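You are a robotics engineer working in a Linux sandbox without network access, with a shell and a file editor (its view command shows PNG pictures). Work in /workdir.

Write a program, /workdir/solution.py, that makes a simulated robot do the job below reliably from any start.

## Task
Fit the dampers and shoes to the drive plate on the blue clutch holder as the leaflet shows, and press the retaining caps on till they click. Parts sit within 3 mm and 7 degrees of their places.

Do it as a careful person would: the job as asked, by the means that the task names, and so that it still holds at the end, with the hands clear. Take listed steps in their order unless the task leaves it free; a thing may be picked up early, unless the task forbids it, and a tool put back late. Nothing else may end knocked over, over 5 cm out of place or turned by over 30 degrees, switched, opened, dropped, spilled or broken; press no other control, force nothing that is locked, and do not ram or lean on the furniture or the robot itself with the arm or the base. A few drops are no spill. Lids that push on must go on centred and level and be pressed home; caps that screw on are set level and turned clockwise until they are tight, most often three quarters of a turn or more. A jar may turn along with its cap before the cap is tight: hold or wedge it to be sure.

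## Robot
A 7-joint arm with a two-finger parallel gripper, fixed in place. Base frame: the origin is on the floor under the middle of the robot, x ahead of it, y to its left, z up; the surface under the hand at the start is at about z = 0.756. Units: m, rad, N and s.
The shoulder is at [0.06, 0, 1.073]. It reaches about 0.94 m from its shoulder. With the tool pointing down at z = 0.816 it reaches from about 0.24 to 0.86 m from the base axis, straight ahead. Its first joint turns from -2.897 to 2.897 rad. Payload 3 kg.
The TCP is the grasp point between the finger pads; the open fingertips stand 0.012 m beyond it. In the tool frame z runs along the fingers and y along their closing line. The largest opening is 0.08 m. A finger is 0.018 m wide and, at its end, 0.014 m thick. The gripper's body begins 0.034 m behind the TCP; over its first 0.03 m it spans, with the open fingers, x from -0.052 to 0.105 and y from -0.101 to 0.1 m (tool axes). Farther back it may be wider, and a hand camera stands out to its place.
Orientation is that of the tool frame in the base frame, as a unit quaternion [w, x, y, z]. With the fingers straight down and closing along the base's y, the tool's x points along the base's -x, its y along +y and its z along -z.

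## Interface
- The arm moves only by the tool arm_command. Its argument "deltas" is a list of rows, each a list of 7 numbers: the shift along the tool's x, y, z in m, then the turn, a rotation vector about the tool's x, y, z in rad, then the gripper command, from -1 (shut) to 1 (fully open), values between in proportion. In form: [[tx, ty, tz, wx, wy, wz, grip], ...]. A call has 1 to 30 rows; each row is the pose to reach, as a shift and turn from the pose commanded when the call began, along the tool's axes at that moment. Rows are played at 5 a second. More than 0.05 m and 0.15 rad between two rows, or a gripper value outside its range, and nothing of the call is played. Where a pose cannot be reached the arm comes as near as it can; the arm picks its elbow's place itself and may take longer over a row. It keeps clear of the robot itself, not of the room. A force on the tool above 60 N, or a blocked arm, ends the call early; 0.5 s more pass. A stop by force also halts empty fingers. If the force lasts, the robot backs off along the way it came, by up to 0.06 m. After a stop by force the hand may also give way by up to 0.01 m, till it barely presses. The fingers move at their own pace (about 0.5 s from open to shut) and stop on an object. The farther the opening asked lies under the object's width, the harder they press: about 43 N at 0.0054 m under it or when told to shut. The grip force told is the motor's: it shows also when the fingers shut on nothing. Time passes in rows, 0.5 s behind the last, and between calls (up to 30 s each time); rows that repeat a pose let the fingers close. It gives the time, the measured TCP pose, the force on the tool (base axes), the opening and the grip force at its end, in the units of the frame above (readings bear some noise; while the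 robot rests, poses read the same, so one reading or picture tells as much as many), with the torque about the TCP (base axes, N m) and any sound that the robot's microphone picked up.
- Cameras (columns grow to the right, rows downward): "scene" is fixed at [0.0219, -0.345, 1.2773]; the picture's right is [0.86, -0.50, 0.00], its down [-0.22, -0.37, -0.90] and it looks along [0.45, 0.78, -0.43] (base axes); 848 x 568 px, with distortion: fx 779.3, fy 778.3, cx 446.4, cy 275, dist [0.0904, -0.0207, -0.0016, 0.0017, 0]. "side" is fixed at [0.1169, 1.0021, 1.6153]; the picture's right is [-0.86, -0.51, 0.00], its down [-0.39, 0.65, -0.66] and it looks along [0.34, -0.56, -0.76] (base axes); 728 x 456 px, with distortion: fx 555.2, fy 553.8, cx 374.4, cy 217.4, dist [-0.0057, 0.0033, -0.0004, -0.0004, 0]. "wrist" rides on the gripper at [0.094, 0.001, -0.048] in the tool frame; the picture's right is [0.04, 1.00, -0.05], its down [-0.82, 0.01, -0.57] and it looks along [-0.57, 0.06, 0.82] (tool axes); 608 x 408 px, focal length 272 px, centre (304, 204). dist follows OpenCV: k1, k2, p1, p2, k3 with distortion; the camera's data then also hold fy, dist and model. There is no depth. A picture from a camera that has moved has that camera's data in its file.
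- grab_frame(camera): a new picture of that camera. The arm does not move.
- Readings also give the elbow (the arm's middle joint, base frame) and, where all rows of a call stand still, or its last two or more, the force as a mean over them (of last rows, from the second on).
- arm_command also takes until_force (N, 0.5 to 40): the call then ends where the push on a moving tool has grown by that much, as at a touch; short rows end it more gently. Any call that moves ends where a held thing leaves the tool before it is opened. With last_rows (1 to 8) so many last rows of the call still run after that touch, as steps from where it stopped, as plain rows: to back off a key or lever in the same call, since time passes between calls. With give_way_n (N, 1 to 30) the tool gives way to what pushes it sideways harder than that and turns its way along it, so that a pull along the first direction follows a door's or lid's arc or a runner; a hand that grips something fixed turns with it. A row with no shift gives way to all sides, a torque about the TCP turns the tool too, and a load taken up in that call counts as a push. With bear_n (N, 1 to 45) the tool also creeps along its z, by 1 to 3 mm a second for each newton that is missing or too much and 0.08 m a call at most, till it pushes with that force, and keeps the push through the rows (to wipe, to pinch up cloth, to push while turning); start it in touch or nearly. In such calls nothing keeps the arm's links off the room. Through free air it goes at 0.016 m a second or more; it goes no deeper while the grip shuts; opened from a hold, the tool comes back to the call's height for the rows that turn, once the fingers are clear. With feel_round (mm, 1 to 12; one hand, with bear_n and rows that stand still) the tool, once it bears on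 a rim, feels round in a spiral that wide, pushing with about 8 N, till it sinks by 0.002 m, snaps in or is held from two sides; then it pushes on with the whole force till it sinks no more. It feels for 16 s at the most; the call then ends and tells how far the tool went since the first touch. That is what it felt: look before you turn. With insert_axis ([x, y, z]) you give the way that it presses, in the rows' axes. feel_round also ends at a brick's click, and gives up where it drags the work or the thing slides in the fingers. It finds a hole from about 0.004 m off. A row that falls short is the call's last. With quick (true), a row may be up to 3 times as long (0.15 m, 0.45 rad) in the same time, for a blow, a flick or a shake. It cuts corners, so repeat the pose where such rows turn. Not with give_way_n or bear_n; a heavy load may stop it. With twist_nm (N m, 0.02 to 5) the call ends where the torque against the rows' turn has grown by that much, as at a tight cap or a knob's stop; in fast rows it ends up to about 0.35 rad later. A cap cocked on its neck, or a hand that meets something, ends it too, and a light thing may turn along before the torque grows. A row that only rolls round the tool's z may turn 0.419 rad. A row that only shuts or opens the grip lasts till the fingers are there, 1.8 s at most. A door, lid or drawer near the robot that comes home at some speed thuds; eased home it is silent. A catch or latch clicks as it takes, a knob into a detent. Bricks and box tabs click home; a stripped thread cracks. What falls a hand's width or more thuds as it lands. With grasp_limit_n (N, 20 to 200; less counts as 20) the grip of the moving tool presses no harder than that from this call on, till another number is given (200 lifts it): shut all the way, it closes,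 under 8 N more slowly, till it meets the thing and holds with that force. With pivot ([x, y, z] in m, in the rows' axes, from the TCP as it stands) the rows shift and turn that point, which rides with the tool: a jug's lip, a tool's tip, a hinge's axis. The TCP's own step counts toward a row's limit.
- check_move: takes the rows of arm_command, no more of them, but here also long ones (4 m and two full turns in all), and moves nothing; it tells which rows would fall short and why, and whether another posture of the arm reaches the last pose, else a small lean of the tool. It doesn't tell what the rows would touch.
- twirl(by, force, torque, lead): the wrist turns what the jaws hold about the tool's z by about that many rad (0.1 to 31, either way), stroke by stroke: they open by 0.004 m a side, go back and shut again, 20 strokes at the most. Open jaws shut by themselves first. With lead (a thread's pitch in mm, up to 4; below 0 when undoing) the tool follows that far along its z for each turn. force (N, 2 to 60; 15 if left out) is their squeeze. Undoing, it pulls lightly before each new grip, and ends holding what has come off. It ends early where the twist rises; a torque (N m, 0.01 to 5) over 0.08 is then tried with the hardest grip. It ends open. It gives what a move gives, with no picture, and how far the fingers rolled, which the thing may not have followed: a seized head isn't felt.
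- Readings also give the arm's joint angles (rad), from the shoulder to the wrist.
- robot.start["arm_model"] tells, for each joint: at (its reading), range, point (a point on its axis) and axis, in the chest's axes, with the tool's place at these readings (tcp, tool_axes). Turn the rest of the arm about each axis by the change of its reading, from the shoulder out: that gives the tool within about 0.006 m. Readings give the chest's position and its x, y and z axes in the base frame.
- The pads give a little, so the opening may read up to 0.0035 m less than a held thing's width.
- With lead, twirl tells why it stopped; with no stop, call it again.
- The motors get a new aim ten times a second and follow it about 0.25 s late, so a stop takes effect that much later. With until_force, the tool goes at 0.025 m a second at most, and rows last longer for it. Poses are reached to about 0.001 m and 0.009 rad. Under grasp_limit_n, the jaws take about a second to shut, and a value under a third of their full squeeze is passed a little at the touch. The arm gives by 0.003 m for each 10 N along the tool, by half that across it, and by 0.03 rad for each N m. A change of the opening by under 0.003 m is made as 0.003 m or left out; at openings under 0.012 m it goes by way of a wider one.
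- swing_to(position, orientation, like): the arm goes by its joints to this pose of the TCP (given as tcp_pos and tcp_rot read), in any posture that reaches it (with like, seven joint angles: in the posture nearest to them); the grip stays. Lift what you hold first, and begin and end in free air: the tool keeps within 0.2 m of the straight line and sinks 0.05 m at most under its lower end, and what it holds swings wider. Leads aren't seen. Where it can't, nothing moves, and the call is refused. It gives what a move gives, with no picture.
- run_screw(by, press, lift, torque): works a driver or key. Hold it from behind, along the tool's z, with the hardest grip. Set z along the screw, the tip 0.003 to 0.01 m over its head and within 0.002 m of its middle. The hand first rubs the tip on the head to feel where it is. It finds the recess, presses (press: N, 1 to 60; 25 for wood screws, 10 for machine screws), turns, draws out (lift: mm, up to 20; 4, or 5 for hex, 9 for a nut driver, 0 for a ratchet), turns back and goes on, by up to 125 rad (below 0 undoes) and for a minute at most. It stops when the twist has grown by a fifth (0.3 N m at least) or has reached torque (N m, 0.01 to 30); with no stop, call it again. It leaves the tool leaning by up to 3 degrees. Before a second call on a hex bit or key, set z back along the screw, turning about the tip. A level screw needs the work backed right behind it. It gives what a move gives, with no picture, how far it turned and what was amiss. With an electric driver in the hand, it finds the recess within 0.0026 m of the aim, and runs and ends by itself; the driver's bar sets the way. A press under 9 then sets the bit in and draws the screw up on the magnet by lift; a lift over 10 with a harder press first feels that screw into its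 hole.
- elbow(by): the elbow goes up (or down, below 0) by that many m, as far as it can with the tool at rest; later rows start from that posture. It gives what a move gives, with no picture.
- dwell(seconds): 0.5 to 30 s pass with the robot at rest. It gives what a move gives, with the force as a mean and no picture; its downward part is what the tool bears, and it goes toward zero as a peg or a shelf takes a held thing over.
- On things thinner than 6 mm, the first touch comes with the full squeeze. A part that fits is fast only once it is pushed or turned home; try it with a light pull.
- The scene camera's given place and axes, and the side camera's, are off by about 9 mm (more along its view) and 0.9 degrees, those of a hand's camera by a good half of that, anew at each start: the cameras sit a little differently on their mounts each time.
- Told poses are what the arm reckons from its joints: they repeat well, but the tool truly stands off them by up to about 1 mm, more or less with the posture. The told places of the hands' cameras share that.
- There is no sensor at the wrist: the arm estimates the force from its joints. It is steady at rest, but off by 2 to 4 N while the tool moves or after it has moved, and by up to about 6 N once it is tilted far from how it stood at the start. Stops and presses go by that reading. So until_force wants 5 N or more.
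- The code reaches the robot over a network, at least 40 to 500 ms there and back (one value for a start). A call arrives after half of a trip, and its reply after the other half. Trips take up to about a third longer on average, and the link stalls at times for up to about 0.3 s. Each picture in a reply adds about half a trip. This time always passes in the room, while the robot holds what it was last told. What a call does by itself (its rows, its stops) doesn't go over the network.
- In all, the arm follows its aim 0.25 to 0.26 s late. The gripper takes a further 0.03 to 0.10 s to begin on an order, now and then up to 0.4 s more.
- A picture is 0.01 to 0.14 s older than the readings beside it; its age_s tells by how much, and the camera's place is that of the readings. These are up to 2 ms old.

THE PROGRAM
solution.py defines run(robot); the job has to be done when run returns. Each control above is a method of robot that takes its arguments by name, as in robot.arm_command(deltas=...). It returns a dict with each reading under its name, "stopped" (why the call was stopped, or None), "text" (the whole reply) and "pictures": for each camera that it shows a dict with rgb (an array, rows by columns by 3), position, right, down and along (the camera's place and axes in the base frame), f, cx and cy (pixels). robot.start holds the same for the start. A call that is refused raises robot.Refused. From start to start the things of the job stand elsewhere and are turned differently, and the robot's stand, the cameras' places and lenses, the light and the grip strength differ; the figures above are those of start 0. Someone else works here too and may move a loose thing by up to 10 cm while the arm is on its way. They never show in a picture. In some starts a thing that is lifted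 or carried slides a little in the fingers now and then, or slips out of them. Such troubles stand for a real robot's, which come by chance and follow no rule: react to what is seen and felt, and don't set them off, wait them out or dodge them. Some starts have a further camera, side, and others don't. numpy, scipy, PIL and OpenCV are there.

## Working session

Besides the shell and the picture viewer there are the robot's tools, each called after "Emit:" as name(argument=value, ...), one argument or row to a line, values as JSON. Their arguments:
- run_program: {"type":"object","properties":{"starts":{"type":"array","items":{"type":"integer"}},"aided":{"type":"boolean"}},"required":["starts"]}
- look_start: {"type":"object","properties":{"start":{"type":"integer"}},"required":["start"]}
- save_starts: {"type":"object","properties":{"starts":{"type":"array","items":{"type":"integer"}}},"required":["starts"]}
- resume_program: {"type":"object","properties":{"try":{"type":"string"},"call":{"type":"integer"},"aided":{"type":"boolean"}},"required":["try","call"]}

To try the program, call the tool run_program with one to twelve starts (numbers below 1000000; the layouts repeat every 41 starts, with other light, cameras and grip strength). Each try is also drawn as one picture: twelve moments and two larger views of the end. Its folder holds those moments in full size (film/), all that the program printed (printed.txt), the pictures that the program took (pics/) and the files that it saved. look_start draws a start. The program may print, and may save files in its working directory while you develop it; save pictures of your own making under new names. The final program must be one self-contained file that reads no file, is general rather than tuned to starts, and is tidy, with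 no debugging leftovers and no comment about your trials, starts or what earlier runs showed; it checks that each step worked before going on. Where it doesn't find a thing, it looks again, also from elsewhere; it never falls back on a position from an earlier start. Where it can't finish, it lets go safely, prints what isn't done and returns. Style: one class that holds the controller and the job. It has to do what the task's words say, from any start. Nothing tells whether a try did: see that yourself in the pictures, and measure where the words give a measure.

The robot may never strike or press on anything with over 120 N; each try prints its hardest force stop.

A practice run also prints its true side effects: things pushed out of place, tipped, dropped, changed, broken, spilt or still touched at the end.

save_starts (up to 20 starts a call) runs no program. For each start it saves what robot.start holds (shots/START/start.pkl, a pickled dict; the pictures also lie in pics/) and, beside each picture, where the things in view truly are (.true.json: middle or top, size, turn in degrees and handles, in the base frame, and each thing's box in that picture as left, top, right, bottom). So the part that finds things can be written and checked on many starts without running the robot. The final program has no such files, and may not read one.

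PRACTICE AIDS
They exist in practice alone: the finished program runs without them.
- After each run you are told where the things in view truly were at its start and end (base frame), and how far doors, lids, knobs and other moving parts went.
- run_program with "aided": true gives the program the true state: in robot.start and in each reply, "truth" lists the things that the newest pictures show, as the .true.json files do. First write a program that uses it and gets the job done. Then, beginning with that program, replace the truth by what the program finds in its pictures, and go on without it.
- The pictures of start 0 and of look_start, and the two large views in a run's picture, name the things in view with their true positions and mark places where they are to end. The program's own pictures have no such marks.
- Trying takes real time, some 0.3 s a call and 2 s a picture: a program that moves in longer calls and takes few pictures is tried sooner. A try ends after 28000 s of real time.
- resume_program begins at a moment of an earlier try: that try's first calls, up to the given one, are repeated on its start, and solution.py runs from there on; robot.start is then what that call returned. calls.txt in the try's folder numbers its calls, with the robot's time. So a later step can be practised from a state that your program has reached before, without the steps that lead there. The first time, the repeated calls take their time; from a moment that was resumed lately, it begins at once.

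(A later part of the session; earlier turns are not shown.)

```bash
cd /workdir && wc -l src/*.py && cat src/00_head.py src/10_init.py src/20_motion.py
```

```text
  129 src/00_head.py
   19 src/10_init.py
   65 src/20_motion.py
  106 src/30_pictures.py
   60 src/40_shapes.py
  100 src/50_spot.py
  150 src/60_fit.py
  190 src/70_look.py
  167 src/80_plan.py
  284 src/90_job.py
 1270 total
"""Fits the dampers, shoes and retaining caps of a centrifugal clutch to its drive plate.

Lengths are in m and angles in rad, except in the drawings of the hand and the parts,
which are in mm and degrees. A pose is a 4 x 4 matrix in the base frame.
"""
import itertools
from operator import attrgetter
from types import SimpleNamespace as Record

import cv2
import numpy as np
from numpy.linalg import inv, norm
from scipy import fft
from scipy.ndimage import gaussian_filter1d
from scipy.optimize import least_squares
from scipy.spatial import cKDTree
from scipy.spatial.transform import Rotation

MM = 1e-3
UP = np.array([0.0, 0.0, 1.0])
DOWNWARD = np.diag([-1.0, 1.0, -1.0])
SHOULDER = np.array([0.06, 0.0, 1.073])
WRIST_REACH = 0.716
WRIST_TURN = (-2.0, 3.57)
FINGERTIP = 0.012
NOMINAL_BENCH = 0.756
KINDS = ("damper", "shoe", "cap")

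# The clutch; its common scale is measured at each start. Tops count from the bench.
PLATE = Record(radius=56.4, top=38.0)
HUB = Record(radius=12.1, top=64.0)
PIVOT = Record(circle=43.0, angle=0.0, radius=4.05, top=60.9, chamfer=0.8)
PEG = Record(circle=40.0, angle=72.0, radius=2.8, top=49.6, chamfer=0.3)
HEIGHT = {"damper": 13.0, "shoe": 15.0, "cap": 11.0}
RADIUS = {"damper": 6.4, "cap": 7.5}
SHOE = Record(inner=29.5, outer=52.5, lining=55.4, end=94.0, boss=10.8, middle=(37.0, 42.0))
BOARD = 0.010

# The plan of the bench on which parts and free room are sought.
CELL, CELLS = 0.002, 450

# Search widths, in pixels, for the rounds of a fit.
FINE = (3, 2, 2, 1.5, 1.5, 1, 1, 1)
BY_SCORE = attrgetter("score")


def turn(vector):
    return Rotation.from_rotvec(vector).as_matrix()


def rotvec(matrix):
    return Rotation.from_matrix(matrix[:3, :3]).as_rotvec()


def frame(position=(0, 0, 0), rotation=np.eye(3)):
    pose = np.eye(4)
    pose[:3, :3], pose[:3, 3] = rotation[:3, :3], position
    return pose


def apply(pose, points):
    return np.asarray(points) @ pose[:3, :3].T + pose[:3, 3]


def shifted(pose, by):
    return frame(pose[:3, 3] + by, pose)


def hand(yaw, pitch=0.0, roll=0.0):
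    """Fingers down and camera facing along yaw; pitch above 0 raises the camera."""
    return Rotation.from_euler("ZYX", [yaw, pitch, roll]).as_matrix() @ DOWNWARD


def hand_angles(pose):
    return Rotation.from_matrix(pose[:3, :3] @ DOWNWARD).as_euler("ZYX")


def heading(angle):
    return np.stack([np.cos(angle), np.sin(angle), np.zeros_like(angle)], -1)


def polar(distance, degrees):
    return distance * heading(np.radians(degrees))


def azimuth(point):
    return np.arctan2(point[..., 1] - SHOULDER[1], point[..., 0] - SHOULDER[0])


def apart(a, b=SHOULDER):
    """Level distance."""
    return norm((a - b)[..., :2], axis=-1)


def wrap(angle, period=2 * np.pi):
    return (angle + period / 2) % period - period / 2


def tilt(pose):
    return np.arccos(np.clip(pose[2, 2], -1, 1))


def arc(radius, z, centre=0.0, span=(0, 360), count=41):
    return centre + polar(radius, np.linspace(*span, count)) + z * UP


def lathe(profile, centre=0.0):
    return np.vstack([arc(radius, z, centre)[:-1] for radius, z in profile])


def box(x, y, z):
    return np.array(list(itertools.product(x, y, z)), float)


def blur(image, sigma):
    return cv2.GaussianBlur(image, (0, 0), sigma)


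def disc(radius):
    return cv2.getStructuringElement(cv2.MORPH_ELLIPSE, (2 * round(radius / CELL) + 1,) * 2)


def likeness(kind, rgb):
    """Grows with the yellow of brass for caps, and with darkness for all else."""
    red, green, blue = np.moveaxis(np.log(np.maximum(rgb, 0) + 15), -1, 0)
    return (red + 3 * green) / 4 - blue if kind == "cap" else -(red + green + blue) / 3


class ClutchFitter:
    """Controls the arm and does the job, with the wrist camera as its eye."""

    def __init__(self, robot):
        self.robot = robot
        self.clicked = False
        self.read(robot.start)
        self.aim = self.pose.copy()
        self.width = 0.08
        picture = robot.grab_frame(camera="wrist")["pictures"]["wrist"]
        self.mount = inv(self.pose) @ self.told_pose(picture)
        self.fix = np.eye(4)
        self.bench = NOMINAL_BENCH
        self.scale = 1.0
        self.holder = None
        self.fitted = []
        self.loose = []
        self.held = None
        self.scenery = np.zeros((0, 4))
        self.free_spots = np.zeros((0, 3))

    # ------------------------------------------------------------------ moving
    # Rows count from the pose last commanded, so that pose is kept as self.aim.

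    def read(self, reply):
        w, x, y, z = reply["tcp_rot"]
        self.pose = frame(reply["tcp_pos"], Rotation.from_quat([x, y, z, w]).as_matrix())
        self.force, self.opening = np.array(reply["contact_force"]), reply["opening"]
        self.reply = reply
        self.clicked |= any(line.startswith("heard") and "snap" in line for line in reply["text"].splitlines())

    def rows(self, poses):
        rows, turned = [], np.zeros(3)
        for step in inv(self.aim) @ poses:
            short = rotvec(step)
            turned = short if norm(short - turned) < np.pi else short * (1 - 2 * np.pi / norm(short))
            rows.append(np.r_[step[:3, 3], turned, self.width / 0.04 - 1].tolist())
        return rows

    def play(self, poses, **options):
        """One call through the poses; False if it ended short of the last."""
        self.read(self.robot.arm_command(deltas=self.rows(poses), **options))
        if "out of reach" in self.reply["text"]:
            arrived = self.distance(self.pose, poses[-1]) < 0.003
            self.aim = poses[-1] if arrived else self.pose
            return arrived
        if self.reply["stopped"]:
            way = [pose for a, b in zip([self.aim, *poses], poses) for pose in [a, *self.line(a, b, 0.0005)]]
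            self.aim = min(way, key=lambda pose: self.distance(pose, self.pose))
            return False
        self.aim = poses[-1]
        return True

    @staticmethod
    def distance(a, b):
        return norm(a[:3, 3] - b[:3, 3]) + 0.1 * norm(a[:3, :3] - b[:3, :3])

    @staticmethod
    def line(start, goal, step=0.035):
        shift, rotation = goal[:3, 3] - start[:3, 3], rotvec(goal @ inv(start))
        count = int(max(norm(shift), 0.3 * norm(rotation)) / step) + 1
        return [frame(start[:3, 3] + shift * share, turn(rotation * share) @ start[:3, :3])
                for share in np.arange(1, count + 1) / count]

    def follow(self, poses, rest=2):
        """Moves through free air and comes to rest."""
        poses = poses + poses[-1:] * rest
        for first in range(0, len(poses), 24):
            if not self.play(poses[first:first + 24]):
                raise RuntimeError(f"the arm fell short ({self.reply['stopped'] or 'out of reach'})")
        if norm(rotvec(self.pose @ inv(self.aim))) > 0.03:
            self.aim = frame(self.aim[:3, 3], self.pose)
        if rest and norm(self.pose[:3, 3] - self.aim[:3, 3]) > 0.002:
            self.aim = frame(self.pose[:3, 3], self.aim)

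    def move(self, goal, step=0.035, rest=2):
        self.follow(self.line(self.aim, goal, step), rest)

    def lower(self, by, force, step=0.003):
        """Shifts the tool till it meets a force; True if it met none."""
        return self.play(self.line(self.aim, shifted(self.aim, by), max(step, norm(by) / 29)), until_force=force)

    def grip(self, width, force=200):
        self.width = float(np.clip(width, 0, 0.08))
        self.play([self.aim] * 3, grasp_limit_n=force)
```

```bash
cd /workdir && cat src/30_pictures.py src/40_shapes.py src/50_spot.py
```

```text
    # ------------------------------------------------------------------ pictures

    @staticmethod
    def told_pose(picture):
        axes = np.array([picture["right"], picture["down"], picture["along"]]).T
        return frame(picture["position"], turn(rotvec(axes)))

    def make_view(self, picture):
        """A wrist picture with its camera's pose and a mask of what the fingers leave free."""
        told = self.told_pose(picture)
        view = Record(rgb=blur(picture["rgb"].astype(np.float32), 0.6), told=told, pose=told @ self.fix,
                      tool=told @ inv(self.mount), f=picture["f"], features=None,
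                      centre=np.array([picture["cx"], picture["cy"]]) - 0.5)
        free = np.ones(view.rgb.shape[:2], np.uint8)
        tip = box((-9, 9), (0, 14.5), (-6, 11))
        shank = np.vstack([box((-10, 10), (8, 16), [-6]), box((-11, 11), (17, 28), (-22, -40))])
        for piece, side in itertools.product((tip, shank), (-1, 1)):
            corners = (piece * MM + [0, self.opening / 2, 0]) * [1, side, 1]
            pixels = self.project(view, apply(view.tool, corners))
            cv2.fillConvexPoly(free, cv2.convexHull(np.round(pixels).astype(np.int32)), 0)
        view.free = cv2.erode(free, np.ones((5, 5)))
        edges = self.edge_field(view.rgb, 0.025)
        view.edges = np.dstack([edges.real, edges.imag])
        return view

    @staticmethod
    def project(view, points):
        local = (points - view.pose[:3, 3]) @ view.pose[:3, :3]
        return local[..., :2] / np.maximum(local[..., 2:], 1e-3) * view.f + view.centre

    @staticmethod
    def sample(image, pixels, how=cv2.INTER_LINEAR):
        return cv2.remap(image, pixels.astype(np.float32), None, how)

    def colours(self, view, points):
        """The colours seen at a grid of points; NaN where the view does not show them."""
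        pixels = self.project(view, points)
        rgb = self.sample(view.rgb, pixels)
        rgb[self.sample(view.free.astype(np.float32), pixels) < 0.999] = np.nan
        return rgb

    @staticmethod
    def plan_grid(centre, z, cells=CELLS, cell=CELL):
        steps = (np.arange(cells) - cells // 2) * cell
        x, y = np.meshgrid(centre[0] + steps, centre[1] + steps)
        return np.dstack([x, y, np.full_like(x, z)])

    @staticmethod
    def consensus(layers, share=0.5, least=1):
        """A quantile over the views that have a value; NaN where too few have one."""
        ordered = np.sort(layers, axis=0)
        count = np.isfinite(ordered).sum(0, keepdims=True)
        value = np.take_along_axis(ordered, np.round((count - 1) * share).astype(int), 0)
        return np.where(count >= least, value, np.nan)[0]

    @staticmethod
    def match_features(views):
        """Pairs of view numbers, and the two rays (camera axes) on which they see the same spot."""
        sift = cv2.SIFT_create(1500, contrastThreshold=0.01, enable_precise_upscale=True)
        for view in views:
            if view.features is None:
                points, codes = sift.detectAndCompute(view.rgb.mean(2).astype(np.uint8), view.free)
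                rays = np.c_[(np.array([p.pt for p in points]) - view.centre) / view.f, np.ones(len(points))]
                view.features = rays / norm(rays, axis=1)[:, None], np.sqrt(codes / codes.sum(1)[:, None])
        pairs, rays = [], []
        for (i, one), (j, other) in itertools.combinations(enumerate(views), 2):
            if 0.04 < norm(one.told[:3, 3] - other.told[:3, 3]) < 0.32:
                alike = one.features[1] @ other.features[1].T
                a, b = np.arange(len(alike)), alike.argmax(1)
                best, mutual = alike[a, b], alike.argmax(0)[b] == a
                alike[a, b] = 0
                good = mutual & (1 - best < 0.7 * (1 - alike.max(1)))
                pairs += [(i, j)] * good.sum()
                rays.append(np.stack([one.features[0][a[good]], other.features[0][b[good]]], 1))
        return np.array(pairs), np.concatenate(rays)

    def calibrate(self, views):
        """Finds how the camera truly sits and the bench's height; returns the spots seen, in space."""
        pairs, rays = self.match_features(views)
        told = np.array([view.told for view in views])

        def cross_rays(x):
            poses = (told @ frame(x[:3] * MM, turn(x[3:] * MM)))[pairs]
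            origin, along = poses[..., :3, 3], np.einsum("nkij,nkj->nki", poses[..., :3, :3], rays)
            base, normal = origin[:, 1] - origin[:, 0], np.cross(along[:, 0], along[:, 1])
            sine = norm(normal, axis=1) + 1e-9
            depth = np.stack([(np.cross(base, along[:, k]) * normal).sum(1) / sine ** 2 for k in (1, 0)], 1)
            miss = (base * normal).sum(1) / sine / norm(depth, axis=1)
            return miss, depth.min(1), (origin + along * depth[..., None]).mean(1)

        x = np.zeros(6)
        for tolerance in (0.06, 0.02, 0.008, 0.003):
            miss, depth, _ = cross_rays(x)
            keep = (abs(miss) < tolerance) & (depth > 0.05) & (depth < 0.7)
            pairs, rays = pairs[keep], rays[keep]
            _, group, count = np.unique(pairs @ [len(views), 1], return_inverse=True, return_counts=True)
            weight = np.sqrt(20 / (20 + count[group]))
            x = least_squares(lambda y: np.r_[np.arcsinh(cross_rays(y)[0] * 4 / tolerance) * weight, y / 20], x).x
        self.fix = frame(x[:3] * MM, turn(x[3:] * MM))
        for view in views:
            view.pose = view.told @ self.fix
        cloud = cross_rays(x)[2]
        for band in (0.03, 0.004):
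            self.bench = np.median(cloud[abs(cloud[:, 2] - self.bench) < band, 2])
        return cloud

    # ------------------------------------------------------------------ shapes
    # A shape has edges, (points, is a convex body whose outline counts), and solids,
    # upright cylinders (x, y, bottom, top, radius) that hide what is behind them.

    def scaled(self, edges, solids, origin=(0, 0, 0)):
        size = self.scale * MM
        x, y, z = origin
        return Record(edges=[((points - origin) * size, body) for points, body in edges],
                      solids=(np.array(solids) - [x, y, z, z, 0]) * size)

    @staticmethod
    def shoe_outline(z):
        pivot, peg = polar(PIVOT.circle, PIVOT.angle), polar(PEG.circle, PEG.angle)
        end = np.linspace(polar(SHOE.inner, SHOE.end), polar(SHOE.outer, SHOE.end), 20) + z * UP
        return [arc(SHOE.inner, z, span=(3, SHOE.end)), arc(SHOE.boss, z, pivot, (-160, 10)), end,
                arc(SHOE.outer, z, span=(12, SHOE.end), count=60), arc(7.0, z, peg), arc(4.05, z, pivot, count=25),
                arc(1.65, z, polar(36, 34), count=13)]

    def part_shape(self, kind):
        """A part about its middle."""
        height = HEIGHT[kind]
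        if kind == "shoe":
            lines = self.shoe_outline(height) + [arc(SHOE.lining, height - 1, span=(20, 91))]
            solids = [(*polar(41, angle)[:2], 0, height, 11.5) for angle in range(14, 79, 8)]
            solids.append((PIVOT.circle, 0, 0, height, SHOE.boss))
            return self.scaled([(line, False) for line in lines], solids, polar(*SHOE.middle) + height / 2 * UP)
        radius = RADIUS[kind]
        if kind == "damper":
            profile = [(radius - 0.8, 0), (radius, 0.8), (radius, height - 0.8), (radius - 0.8, height)]
            rings, solid = [arc(2.8, 0.6), arc(2.8, height - 0.6)], (0, 0, 0.6, height - 0.6, radius)
        else:
            profile = [(radius, 0), (radius, height - 2.2), (radius - 2, height)]
            rings, solid = [arc(5.2, 0), arc(radius, 0), *(arc(*step) for step in profile[1:])], (0, 0, 0, height, radius)
        return self.scaled([(lathe(profile), True)] + [(ring, False) for ring in rings], [solid], height / 2 * UP)

    def holder_shape(self, fitted=()):
        """The holder about the middle of its foot, with the fitted (kind, station)."""
        edges, solids = [(arc(HUB.radius, HUB.top - 1), False)], [(0, 0, 0, HUB.top - 1, HUB.radius)]
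        edges += [(arc(PLATE.radius, PLATE.top - 0.7, span=(120 * station, 120 * station + 120)), False)
                  for station in range(3) if ("shoe", station) not in fitted]
        for pin, station in itertools.product((PIVOT, PEG), range(3)):
            foot = polar(pin.circle, pin.angle + 120 * station)
            profile = [(pin.radius, PLATE.top), (pin.radius, pin.top - pin.chamfer), (pin.radius - pin.chamfer, pin.top)]
            edges.append((lathe(profile, foot), True))
            solids.append((*foot[:2], 0, pin.top, pin.radius))
        shape = self.scaled(edges, solids)
        for kind, station in fitted:
            seat, part = self.seat(kind, station), self.part_shape(kind)
            placed = np.c_[apply(seat, part.solids[:, :3]), part.solids[:, 3:] + [seat[2, 3], 0]]
            shape.solids = np.vstack([shape.solids, placed])
            shape.edges += [(apply(seat, line), body) for line, body in part.edges]
        return shape

    def seat(self, kind, station):
        """Where a part belongs, in the holder's frame."""
        pin = PEG if kind == "damper" else PIVOT
        middle = polar(*SHOE.middle) if kind == "shoe" else polar(pin.circle, pin.angle)
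        middle = middle + UP * (PLATE.top + HEIGHT[kind] / 2 + HEIGHT["shoe"] * (kind == "cap"))
        return frame(rotation=turn(UP * station * 2 * np.pi / 3)) @ frame(middle * self.scale * MM)

    # ------------------------------------------------------------------ finding things roughly

    @staticmethod
    def peaks(score, least, spacing, most=6):
        """Cells of the best separate maxima of a map."""
        score, found = np.nan_to_num(score).astype(np.float32), []
        while len(found) < most and score.max() > least:
            row, column = np.unravel_index(score.argmax(), score.shape)
            found.append((row, column))
            cv2.circle(score, (int(column), int(row)), spacing, 0, -1)
        return found

    @staticmethod
    def edge_field(rgb, faint=0.04):
        """Edges as complex numbers: twice their direction, and a size that levels off at 1."""
        logs = np.log(np.maximum(rgb, 0) + 15)
        slope = np.gradient(logs, axis=1) + 1j * np.gradient(logs, axis=0)
        field = np.nan_to_num((slope ** 2).mean(2))
        return (field / (abs(field) + faint ** 2)).astype(np.complex64)

    @staticmethod
    def outline_match(spectrum, lines, cell):
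        """How well lines about the origin lie along the edges, for each cell as that origin."""
        pattern, length = np.zeros(spectrum.shape[-2:], np.complex64), 0
        for line in lines:
            step = np.diff(line[:, 0] + 1j * line[:, 1])
            column, row = np.round((line[1:, :2] + line[:-1, :2]) / 2 / cell).astype(int).T
            np.add.at(pattern, (row, column), -step ** 2 / abs(step))
            length += abs(step).sum()
        return fft.ifft2(spectrum * fft.fft2(pattern).conj()).real / length

    def spot_holder(self, views):
        """The place where the views best agree on a dark disc on a blue base, or None."""
        cell, places, scores = 0.003, [], []
        rims = [arc(radius, 0, count=121) for radius in np.arange(0.047, 0.067, 0.002)]
        for view in views:
            grid = self.plan_grid(view.tool[:3, 3], self.bench + PLATE.top * self.scale * MM, 360, cell)
            spectrum = fft.fft2(self.edge_field(self.colours(view, grid)))
            roundness = np.max([self.outline_match(spectrum, [rim], cell) for rim in rims], 0)
            for index in self.peaks(roundness * (apart(grid) < 0.9), 0.2, 8, 15):
                place = grid[index]
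                offset = view.pose[:3, 3] - place
                near = np.degrees(np.arctan2(offset[1], offset[0]))
                rings = [arc(0.042, 0, place), arc(0.075, 0, place, (near + 90, near + 270))]
                rings += [arc(0.058, z, place, (near - 40, near + 40)) for z in (-0.02, -0.028, -0.036)]
                rgb = self.consensus(self.colours(view, np.stack(rings, 1))) + 10
                dark, blue = likeness("holder", rgb), np.log(rgb[:, 2] / rgb[:, 0])
                cues = np.clip(np.nan_to_num([dark[0] - dark[1], blue[2:].max() - blue[1]]), 0.1, 0.5) / 0.5
                places.append(place)
                scores.append(roundness[index] ** 2 * cues.prod())
        if not places:
            return None
        places = np.array(places)
        votes = (apart(places[:, None], places) < 0.02) * np.array(scores)
        best = votes[votes.sum(1).argmax()]
        return best @ places / best.sum() if best.sum() > 0.2 else None

    def spot_small(self, kind, views, centre, floors, cells=CELLS):
        """Places where the views agree on a small black or brass thing standing on one of the floors."""
        scores = []
        for floor in floors:
            grid = self.plan_grid(centre, floor + 0.006, cells)
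            layers = [likeness(kind, self.colours(view, grid)) for view in views]
            core = blur(self.consensus(layers, 0.2, min(3, len(views) - 1)), 1.0)
            ring = np.round(polar(0.016 / CELL, np.arange(0, 360, 30))[:, :2]).astype(int)
            scores.append(np.nan_to_num(core - self.consensus([np.roll(core, step, (0, 1)) for step in ring], 0.7)))
        best, level = np.max(scores, 0), np.argmax(scores, 0)
        return [Record(kind=kind, score=best[index], pose=frame([*grid[index][:2], floors[level[index]] + 0.006]))
                for index in self.peaks(best * (apart(grid) < 0.93), 0.2, 6, 10)]

    def match_shoes(self, views, planes, cells):
        """Poses at which the views agree on the outline of a shoe's top in one of the planes."""
        grid, fields = self.plan_grid((0, 0), 0, cells), []
        for plane in planes:
            points = apply(plane, grid)
            layers = np.array([self.colours(view, points) for view in views])
            count = np.maximum(np.isfinite(layers[..., 0]).sum(0), min(4, len(views)))
            fields.append(sum(map(self.edge_field, layers)) / count.astype(np.float32))
        spectrum = fft.fft2(np.array(fields))
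        outline = [line for line, _ in self.part_shape("shoe").edges[:-1]]
        best, yaws, level = np.zeros((cells, cells)), np.zeros((cells, cells)), np.zeros((cells, cells), int)
        for yaw in np.radians(np.arange(0, 360, 5)):
            scores = self.outline_match(spectrum, [line @ turn(UP * yaw).T for line in outline], CELL)
            better = scores.max(0) > best
            best[better], yaws[better], level[better] = scores[:, better].max(0), yaw, scores[:, better].argmax(0)
        sunk = HEIGHT["shoe"] / 2 * self.scale * MM * UP
        return [Record(kind="shoe", score=best[at], pose=planes[level[at]] @ frame(grid[at] - sunk, turn(UP * yaws[at])))
                for at in self.peaks(best, 0.2, 16, 8)]

    def spot_shoe_near(self, views, place):
        """The best pose, flat or leaning, of a shoe whose middle is about at a place."""
        leans = [np.zeros(3), *polar(0.17, np.arange(0, 360, 60)), *polar(0.35, np.arange(0, 360, 40))]
        planes = [frame(place + UP * z, turn(lean)) for lean in leans for z in (0.002, 0.007, 0.012)]
        return self.match_shoes(views, planes, 64)[:1]

    def spot_shoes(self, views, centre):
        level = np.array([*centre[:2], self.bench + (BOARD + HEIGHT["shoe"] * self.scale * MM) / 2])
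        rough = self.match_shoes(views, [frame(level + UP * z) for z in (0.002, 0.007, 0.012)], CELLS)
        return [shoe for guess in rough for shoe in self.spot_shoe_near(views, np.r_[guess.pose[:2, 3], level[2]])]
```

```bash
cd /workdir && cat src/60_fit.py src/70_look.py
```

```text
    # ------------------------------------------------------------------ fitting shapes to edges

    @staticmethod
    def hidden(points, eye, solids):
        """Whether a solid stands between each point and the eye, all in the shape's frame."""
        ray, start = (eye - points)[:, None], points[:, None]
        rise = np.where(abs(ray[..., 2]) < 1e-9, 1e-9, ray[..., 2])
        ends = [(z - start[..., 2]) / rise for z in (solids[:, 2] + 0.1 * MM, solids[:, 3] - 0.1 * MM)]
        enter, leave = np.maximum(np.minimum(*ends), 0), np.maximum(*ends)
        offset = solids[:, :2] - start[..., :2]
        nearest = (offset * ray[..., :2]).sum(2) / ((ray[..., :2] ** 2).sum(2) + 1e-12)
        miss = norm(offset - ray[..., :2] * np.clip(nearest, enter, leave)[..., None], axis=2)
        return ((leave > enter) & (miss < solids[:, 4] - 0.3 * MM)).any(1)

    def visible_edges(self, view, shape, pose):
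        """Points along the edges in view, in the shape's frame, and their normals in the picture."""
        eye, found = apply(inv(pose), view.pose[:3, 3]), []
        for points, body in shape.edges:
            pixels, solids = self.project(view, apply(pose, points)), shape.solids
            if body:
                middle = points.mean(0)
                own = (apart(solids[:, :3], middle) < 0.1 * MM) & (solids[:, 4] < apart(points, middle).max() + MM)
                order = cv2.convexHull(pixels.astype(np.float32), returnPoints=False).ravel()
                order = np.append(order, order[0])
                points, pixels, solids = points[order], pixels[order], solids[~own]
            step = np.diff(pixels, axis=0)
            length = norm(step, axis=1) + 1e-9
            way = np.r_[0, np.cumsum(length)]
            stops = np.arange(1, way[-1], max(2, way[-1] / 200))
            k = np.searchsorted(way, stops) - 1
            spots = points[k] + (points[k + 1] - points[k]) * ((stops - way[k]) / length[k])[:, None]
            rows = np.c_[spots, step[k, 1] / length[k], -step[k, 0] / length[k]]
            found.append(rows[~self.hidden(spots, eye, solids)])
        rows = np.vstack(found)
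        if len(rows):
            pixels = self.project(view, apply(pose, rows[None, :, :3]))
            rows = rows[self.sample(view.free, pixels, cv2.INTER_NEAREST)[0] > 0]
        return rows[:, :3], rows[:, 3:]

    def seek_edges(self, view, pixels, normals, width):
        """Offset in pixels to the nearest clear edge along each normal, and how clear it is (0 to 1)."""
        reach = np.ceil(2.5 * width) + 2
        along = np.arange(-reach, reach + 0.01, 0.25)
        profile = self.sample(view.rgb, pixels[:, None] + along[:, None] * normals[:, None], cv2.INTER_LANCZOS4)
        slope = 4 * gaussian_filter1d(profile, 2, axis=1, order=1)
        strength = norm(slope, axis=2) / np.sqrt(np.maximum(profile.mean(2), 0) + 10)
        peak = np.zeros_like(strength)
        middle = strength[:, 1:-1]
        peak[:, 1:-1] = middle * ((middle > strength[:, 2:]) & (middle >= strength[:, :-2]))
        k = np.argmax(np.sqrt(peak) * np.exp(-0.5 * (along / width) ** 2), 1).clip(1, len(along) - 2)
        before, at, after = (strength[np.arange(len(k)), k + step] for step in (-1, 0, 1))
        offset = along[k] + 0.25 * np.clip(0.5 * (before - after) / (before + after - 2 * at - 1e-9), -1, 1)
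        return offset, at ** 2 / (at ** 2 + 0.8)

    def agreement(self, views, shape, pose, shifts=np.zeros((1, 3))):
        """How well the pictures' edges run along the shape's, for each shift of it: 0 by chance, 1 at best."""
        total, count = np.zeros(len(shifts)), 10
        for view in views:
            points, normals = self.visible_edges(view, shape, pose)
            if len(points):
                moved = self.project(view, pose[:3, 3] + shifts) - self.project(view, pose[:3, 3])
                field = self.sample(view.edges, self.project(view, apply(pose, points)) + moved[:, None])
                across = (normals @ [1, 1j]) ** 2
                total += field.reshape(len(shifts), -1) @ np.c_[across.real, across.imag].ravel().astype(np.float32)
                count += len(points)
        return total / count

    def slide(self, views, shape, pose, reach, axes=np.eye(3)):
        """The pose, shifted by whole mm up to reach along the axes, that agrees best with the views."""
        shifts = np.stack(np.meshgrid(*[np.arange(-r, r + 1) * MM for r in reach]), -1).reshape(-1, 3) @ axes.T
        return shifted(pose, shifts[self.agreement(views, shape, pose, shifts).argmax()])

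    def fit(self, views, shape, start, spread, widths=FINE, factor=1.0, axes=np.eye(3)):
        """Draws a shape onto the edges in the views, searching ever less widely (pixels).

        spread is the doubt about the start: shifts along and turns about the axes, and the scale.
        """
        total, pose = np.zeros(7), start
        for width in widths:
            sized = frame(pose[:3, 3], pose * (factor + total[6]))
            normal = np.diag(np.maximum(spread, 1e-7) ** -2.0)
            pull = -normal @ total
            for view in views:
                points, normals = self.visible_edges(view, shape, sized)
                if not len(points):
                    continue
                points = apply(sized, points)
                offset, clear = self.seek_edges(view, self.project(view, points), normals, width)
                weight = clear / (1 + (offset / (0.6 * width + 0.3)) ** 2) ** 2 / width ** 2
                local = apply(inv(view.pose), points)
                slope = np.c_[normals, -(normals * local[:, :2]).sum(1) / local[:, 2]] * view.f / local[:, 2:]
                slope, arm = slope @ view.pose[:3, :3].T, points - pose[:3, 3]
                jacobian = np.c_[slope @ axes, np.cross(arm, slope) @ axes, (slope * arm).sum(1)]
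                normal += jacobian.T @ (jacobian * weight[:, None])
                pull += jacobian.T @ (offset * weight)
            total += np.linalg.solve(normal, pull)
            pose = frame(start[:3, 3] + axes @ total[:3], turn(axes @ total[3:6]) @ start[:3, :3])
        factor += total[6]
        return Record(pose=pose, factor=factor, score=self.agreement(views, shape, frame(pose[:3, 3], pose * factor))[0])

    def measure_holder(self, views, place):
        """The holder's pose from its rough place; the first time, also the clutch's scale."""
        foot, doubt = frame([*place[:2], self.bench]), 0.02 * (self.holder is None)
        if doubt:
            bare = self.holder_shape()
            rims = Record(edges=[edge for edge in bare.edges if not edge[1]], solids=bare.solids[:1])
            rough = max((self.fit(views, rims, foot, [0.003, 0.003, 0.0003, 0, 0, 0, doubt], (4, 2, 1.5, 1), factor)
                         for factor in np.arange(0.88, 1.13, 0.02) / self.scale), key=BY_SCORE)
            foot, self.scale = rough.pose, self.scale * rough.factor
        shape, turned = self.holder_shape(self.fitted), []
        for yaw in np.radians(np.arange(0, 360 if len(self.fitted) % 3 else 120, 4)):
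            start = self.slide(views[::2], shape, frame(foot[:3, 3], turn(UP * yaw)), (15, 15, 0))
            turned.append(self.fit(views[::2], shape, start, [0.001, 0.001, 0, 0, 0, 0.05, 0], (3, 1.5, 1)))
        result = max((self.fit(views, shape, rough.pose, [0.003, 0.003, 0.001, 0, 0, 0.05, doubt], FINE)
                      for rough in sorted(turned, key=BY_SCORE)[-6:]), key=BY_SCORE)
        self.scale *= result.factor
        return result

    def bore_mismatch(self, views, pose):
        """0 where the end of a cap that faces the views is dark just if it is the open one, up to 1."""
        misses = []
        for view in views:
            eye = apply(inv(pose), view.pose[:3, 3])
            if abs(eye[2]) > 0.4 * norm(eye):
                end = np.sign(eye[2]) * (HEIGHT["cap"] / 2 - 1)
                rings = np.stack([arc(radius, end) for radius in (1.5, 6.5)], 1) * self.scale * MM
                middle, rim = likeness("bore", self.consensus(self.colours(view, apply(pose, rings))))
                misses.append(np.nan_to_num(abs(np.clip((middle - rim - 0.3) / 0.4, 0, 1) - (eye[2] < 0))))
        return np.mean(misses or 0)

    def measure_part(self, views, guess, enough):
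        """A loose part's full pose from a rough one; a small part may stand, lie, lean or be upside down."""
        kind, shape = guess.kind, self.part_shape(guess.kind)

        def attempt(rotation, freedom):
            start = self.slide(views, shape, frame(guess.pose[:3, 3], rotation), [3 if kind == "shoe" else 8] * 3)
            result = self.fit(views, shape, start, [0.003] * 3 + [freedom] * 3 + [0], FINE)
            flaw = 0.25 * self.bore_mismatch(views, result.pose) if kind == "cap" else 0
            return Record(kind=kind, pose=result.pose, score=result.score - flaw, tries=0)

        if kind == "shoe":
            leans = [0 * UP, *polar(0.1, np.arange(0, 360, 60))]
            results = [attempt(turn(lean) @ guess.pose[:3, :3], 0.1) for lean in leans]
        else:
            results = [attempt(turn(polar(angle, 0)), 0) for angle in ([0, np.pi] if kind == "cap" else [0])]
            if 0.25 < max(result.score for result in results) < enough:
                leans = [polar(angle, np.arange(0, 360, 20)) for angle in np.radians([62, 90, 118])]
                results += [attempt(turn(lean), 0.3) for lean in [0 * UP, *np.vstack(leans)]]
        return max(results, key=BY_SCORE)

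    # ------------------------------------------------------------------ looking

    def snap(self):
        return self.make_view(self.robot.grab_frame(camera="wrist")["pictures"]["wrist"])

    def past_held(self, view):
        """The view without what the held part hides."""
        if self.held is None:
            return view
        points = apply(view.tool @ self.held.grip, self.surface(self.part_shape(self.held.kind)))
        hull = cv2.convexHull(np.round(self.project(view, points)).astype(np.int32))
        free = cv2.polylines(cv2.fillConvexPoly(view.free.copy(), hull, 0), [hull], True, 0, 7)
        return Record(**{**vars(view), "free": free})

    def look_from(self, pose):
        self.travel(pose)
        return self.past_held(self.snap())

    def look_down(self, bearing, distance, pitch):
        position = SHOULDER + distance * heading(bearing)
        return self.look_from(frame([*position[:2], self.bench + 0.3], hand(bearing, pitch)))

    def look_at(self, point, bearing, distance, slant=0.6):
        """A view of a point along a bearing, slant off the vertical, as nearly as reach and room allow."""
        camera, options = self.mount @ self.fix, []
        ahead = azimuth(point)
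        for swing, lean, lower, back in itertools.product((0, 0.5, 1), (0, 0.3, 0.55), (0, 0.25, 0.45), (0, 0.03, 0.07)):
            side = wrap(bearing - ahead - 0.8) + 0.8
            rotation = hand(ahead + side * (1 - swing), 0.6 - slant - lean)
            along = heading(ahead + side - swing * (side - np.clip(side, -0.55, 0.55)))
            sight = along * np.sin(slant + lower) - UP * np.cos(slant + lower)
            if sight @ rotation @ camera[:3, 2] > 0.88:
                pose = frame(point - sight * (distance + back) - rotation @ camera[:3, 3], rotation)
                options.append(Record(pose=pose, cost=swing + lean + 2 * lower + 10 * back, width=self.width))
        return self.look_from(self.choose(options, self.obstacles(room=0.004)).pose)

    def circle_holder(self, place):
        point = np.array([*place[:2], self.bench + 0.04])
        stops = ((-1.5, 0.16, 0.5), (-0.7, 0.19, 0.25), (0, 0.18, 0.75), (0.8, 0.17, 0.6), (1.6, 0.18, 0.25), (2.4, 0.16, 0.45))
        return [self.look_at(point, azimuth(point) + side, distance, slant) for side, distance, slant in stops]

    def sweep_for_holder(self, bearing):
        """Looks down to either side of a bearing, ever farther off, till the holder shows."""
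        views = []
        for distance, side in itertools.product((0.45, 0.62), (-0.35, 0, 0.35, -0.8, 0.8, -1.3)):
            views.append(self.look_down(np.clip(bearing + side, -1.0, 1.75), distance, 0))
            place = self.spot_holder(views[-3:]) if len(views) >= 3 else None
            if place is not None:
                return place, views
        raise RuntimeError("the holder is not to be seen")

    def find_holder(self, place, views=None):
        """Measures the holder from all round, and seeks it afresh if it is not at the place."""
        for _ in range(3):
            if views is None:
                place, _ = self.sweep_for_holder(azimuth(place))
                views = self.circle_holder(place)
            seen, scale = self.spot_holder(views), self.scale
            result = self.measure_holder(views, place if seen is None else seen)
            self.note("holder", result.score, self.scale)
            if result.score > (0.66 if self.holder is None else 0.55):
                self.holder = result.pose
                return
            views, self.scale = None, scale
        raise RuntimeError("the holder could not be measured")

    def track_holder(self, view):
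        """Follows small shifts of the holder in one view; False if it is not where it was."""
        shape, results = self.holder_shape(self.fitted), []
        for yaw in (0, 0.06, -0.06, 0.12, -0.12):
            start = self.slide([view], shape, self.holder @ frame(rotation=turn(UP * yaw)), (8, 8, 0))
            results.append(self.fit([view], shape, start, [0.003, 0.003, 0, 0, 0, 0.05, 0]))
        result = max(results, key=BY_SCORE)
        self.note("track", result.score, (result.pose[:3, 3] - self.holder[:3, 3]) / MM, np.degrees(rotvec(result.pose @ inv(self.holder))[2]), shown=(view, shape, result.pose))
        if result.score > 0.5:
            self.holder = result.pose
        return result.score > 0.5

    def pin_shape(self, kind, station):
        """The pin that takes a part, as far as the other parts leave it in view."""
        shape = self.holder_shape([other for other in self.fitted if other != (kind, station)])
        axis = self.seat("damper" if kind == "damper" else "cap", station)[:3, 3]
        shape.edges = [(line, body) for line, body in shape.edges if body and apart(line.mean(0), axis) < MM]
        return shape

    def survey(self, centre):
        """Two rows of views from high above the bench round a place."""
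        bearing, distance = azimuth(centre), apart(centre)
        sides = np.linspace(0.32, -0.32, 5) / distance
        views = [self.look_down(bearing + side, max(distance - 0.1, 0.38), 0.3) for side in sides]
        return views + [self.look_down(bearing - side, min(distance + 0.1, 0.76), -0.15) for side in sides]

    @staticmethod
    def rectangle(image, row, column, angle):
        """How clearly a map steps down on four sides round a cell, and the corners of that rectangle."""
        axes = turn(UP * angle)[:2, :2]
        warp = np.c_[axes, [column, row] - axes @ [90, 90]]
        patch, spans, steps = cv2.warpAffine(image, cv2.invertAffineTransform(warp), (181, 181)), [(60, 120)], []
        for side in (patch, patch.T) * 2:
            rise = np.gradient(side[slice(*spans[-1])], axis=1).clip(-0.05, 0.05).mean(0)
            spans.append([rise[:80].argmax(), 101 + rise[101:].argmin()])
            steps.append(abs(rise[spans[-1]]))
        (left, right), (near, far) = np.array(spans[3:]) + [0.5, -0.5]
        return np.prod(steps[2:]) ** 0.25, [(left, near, 1), (right, near, 1), (right, far, 1), (left, far, 1)] @ warp.T

    def map_scenery(self, views, cloud):
        """Notes tall things, dark things and boards as obstacles, and where the bench is bare."""
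        centre = self.holder[:3, 3]
        grid, cloud = self.plan_grid(centre, self.bench), np.unique(cloud, axis=0)
        ground = cloud[(abs(cloud[:, 2] - self.bench) < 0.006) & (cKDTree(cloud).query(cloud, 8)[0][:, -1] < 0.03)]
        tall = cloud[(cloud[:, 2] > self.bench + 0.035) & (apart(cloud, centre) > 0.18)]
        sure = tall[cKDTree(tall).query(tall, 4)[0][:, -1] < 0.004]
        tall = np.unique(np.round(tall[cKDTree(sure).query(tall, 2)[0][:, -1] < 0.05] / 0.008), axis=0) * 0.008

        def area(corners):
            hull = cv2.convexHull(np.round(corners).astype(np.int32))
            return cv2.fillConvexPoly(np.zeros(grid.shape[:2], np.uint8), hull, 1) > 0

        def shrunk(mask, radius, how=cv2.MORPH_ERODE):
            return cv2.morphologyEx(mask.astype(np.uint8), how, disc(radius)) > 0

        bench = area((ground - grid[0, 0])[:, :2] / CELL)
        plan = np.log(self.consensus([self.colours(view, grid + BOARD * UP) for view in views]) + 10)
        near = plan[bench & (apart(grid, centre) < 0.3) & np.isfinite(plan[..., 0])]
        plan = np.nan_to_num(plan - np.median(near[near[:, 2] > np.quantile(near[:, 2], 0.6)], axis=0))
        warmth = (plan[..., 0] - plan[..., 2]).clip(-0.03, 0.4)
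        wood = blur(warmth.clip(0, 0.25) * (plan[..., 2] > -0.6), 16) * (apart(grid, centre) < 0.35)
        boards, bare = np.zeros_like(bench), shrunk(bench, 0.03) & ~shrunk(plan.mean(2) < -0.35, 0.004, cv2.MORPH_OPEN)
        for cell in self.peaks(wood, 0.07, 55, 5):
            fits = [self.rectangle(warmth, *cell, angle) for angle in np.radians(np.arange(90))]
            clearness, corners = max(fits, key=lambda entry: entry[0])
            boards |= area(corners) & (clearness > 0.024)
            bare &= ~area(corners) | (clearness < 0.018)
        dark = shrunk(plan.max(2) < -0.8, 0.018, cv2.MORPH_OPEN) & bench & (apart(grid, centre) > 0.12)
        sparse = (np.indices(bench.shape) % 5 == 0).all(0)
        self.scenery = np.vstack([self.with_room(tall, 0.015), self.with_room(grid[dark & sparse] + 0.045 * UP, 0.003),
                                  self.with_room(grid[boards & (sparse | ~shrunk(boards, CELL))] + BOARD * UP, 0.0015)])
        self.free_spots = grid[::10, ::10][shrunk(bare, 0.05)[::10, ::10]]
        self.note("map", plan=(plan + 5.2, grid, bench))

    def list_parts(self, views):
        """Notes the loose parts that the views agree on."""
        centre = self.holder[:3, 3]
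        guesses = self.spot_shoes(views, centre)
        for kind in ("cap", "damper"):
            guesses += self.spot_small(kind, views, centre, self.bench + np.array([0, BOARD]))
        clutter, self.loose = self.scenery[self.scenery[:, 2] > self.bench + 0.03, :3], []
        for guess in guesses:
            place = guess.pose[:3, 3]
            if apart(place, centre) < 0.055 or apart(place) > 0.95 or self.taken(place):
                continue
            if (apart(clutter, place) < 0.03).sum() > 6:
                continue
            nearest = sorted(views, key=lambda view: apart(view.tool[:3, 3], place))[:5]
            part = self.measure_part(nearest, guess, enough=0.54)
            self.note("list", part.kind, guess.score, part.score, part.pose[:3, 3], np.degrees(tilt(part.pose)))
            if part.score > (0.62 if part.kind == "shoe" else 0.42) and not self.taken(part.pose[:3, 3]):
                self.loose.append(part)

    def taken(self, place):
        """Whether a place lies within a known loose part."""
        for part in self.loose:
            solids = self.part_shape(part.kind).solids
            if (apart(apply(part.pose, solids[:, :3] * [1, 1, 0]), place) < solids[:, 4] + 0.003).any():
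                return True
        return False

    def take_stock(self):
        """Calibrates the camera and finds the holder, the loose parts and what stands around them."""
        scene = self.robot.start["pictures"]["scene"]
        watched = scene["position"] + scene["along"] * (self.bench - scene["position"][2]) / scene["along"][2]
        place, views = self.sweep_for_holder(azimuth(watched) - 0.3)
        wide, close = self.survey(place), self.circle_holder(place)
        cloud = self.calibrate(views[-3:] + wide + close)
        self.find_holder(place, close)
        self.map_scenery(wide, cloud)
        self.list_parts(wide)

    def examine(self, guess):
        """Measures a loose part from close by; None if it is not there."""
        place, views = guess.pose[:3, 3], []
        for sides in ((-0.65, 0.65), (1.7, -1.7)):
            views += [self.look_at(place, azimuth(place) + side, 0.135) for side in sides]
            near = self.spot_shoe_near(views, place) if guess.kind == "shoe" else []
            part = self.measure_part(views, near[0] if near else guess, enough=0.66)
            self.note("examine", part.kind, part.score, part.pose[:3, 3], np.degrees(tilt(part.pose)), shown=(views[-1], self.part_shape(part.kind), part.pose))
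            if part.score < 0.35 or part.score > 0.66 and tilt(part.pose) < 0.5:
                break
        return part if part.score > 0.55 else None
```

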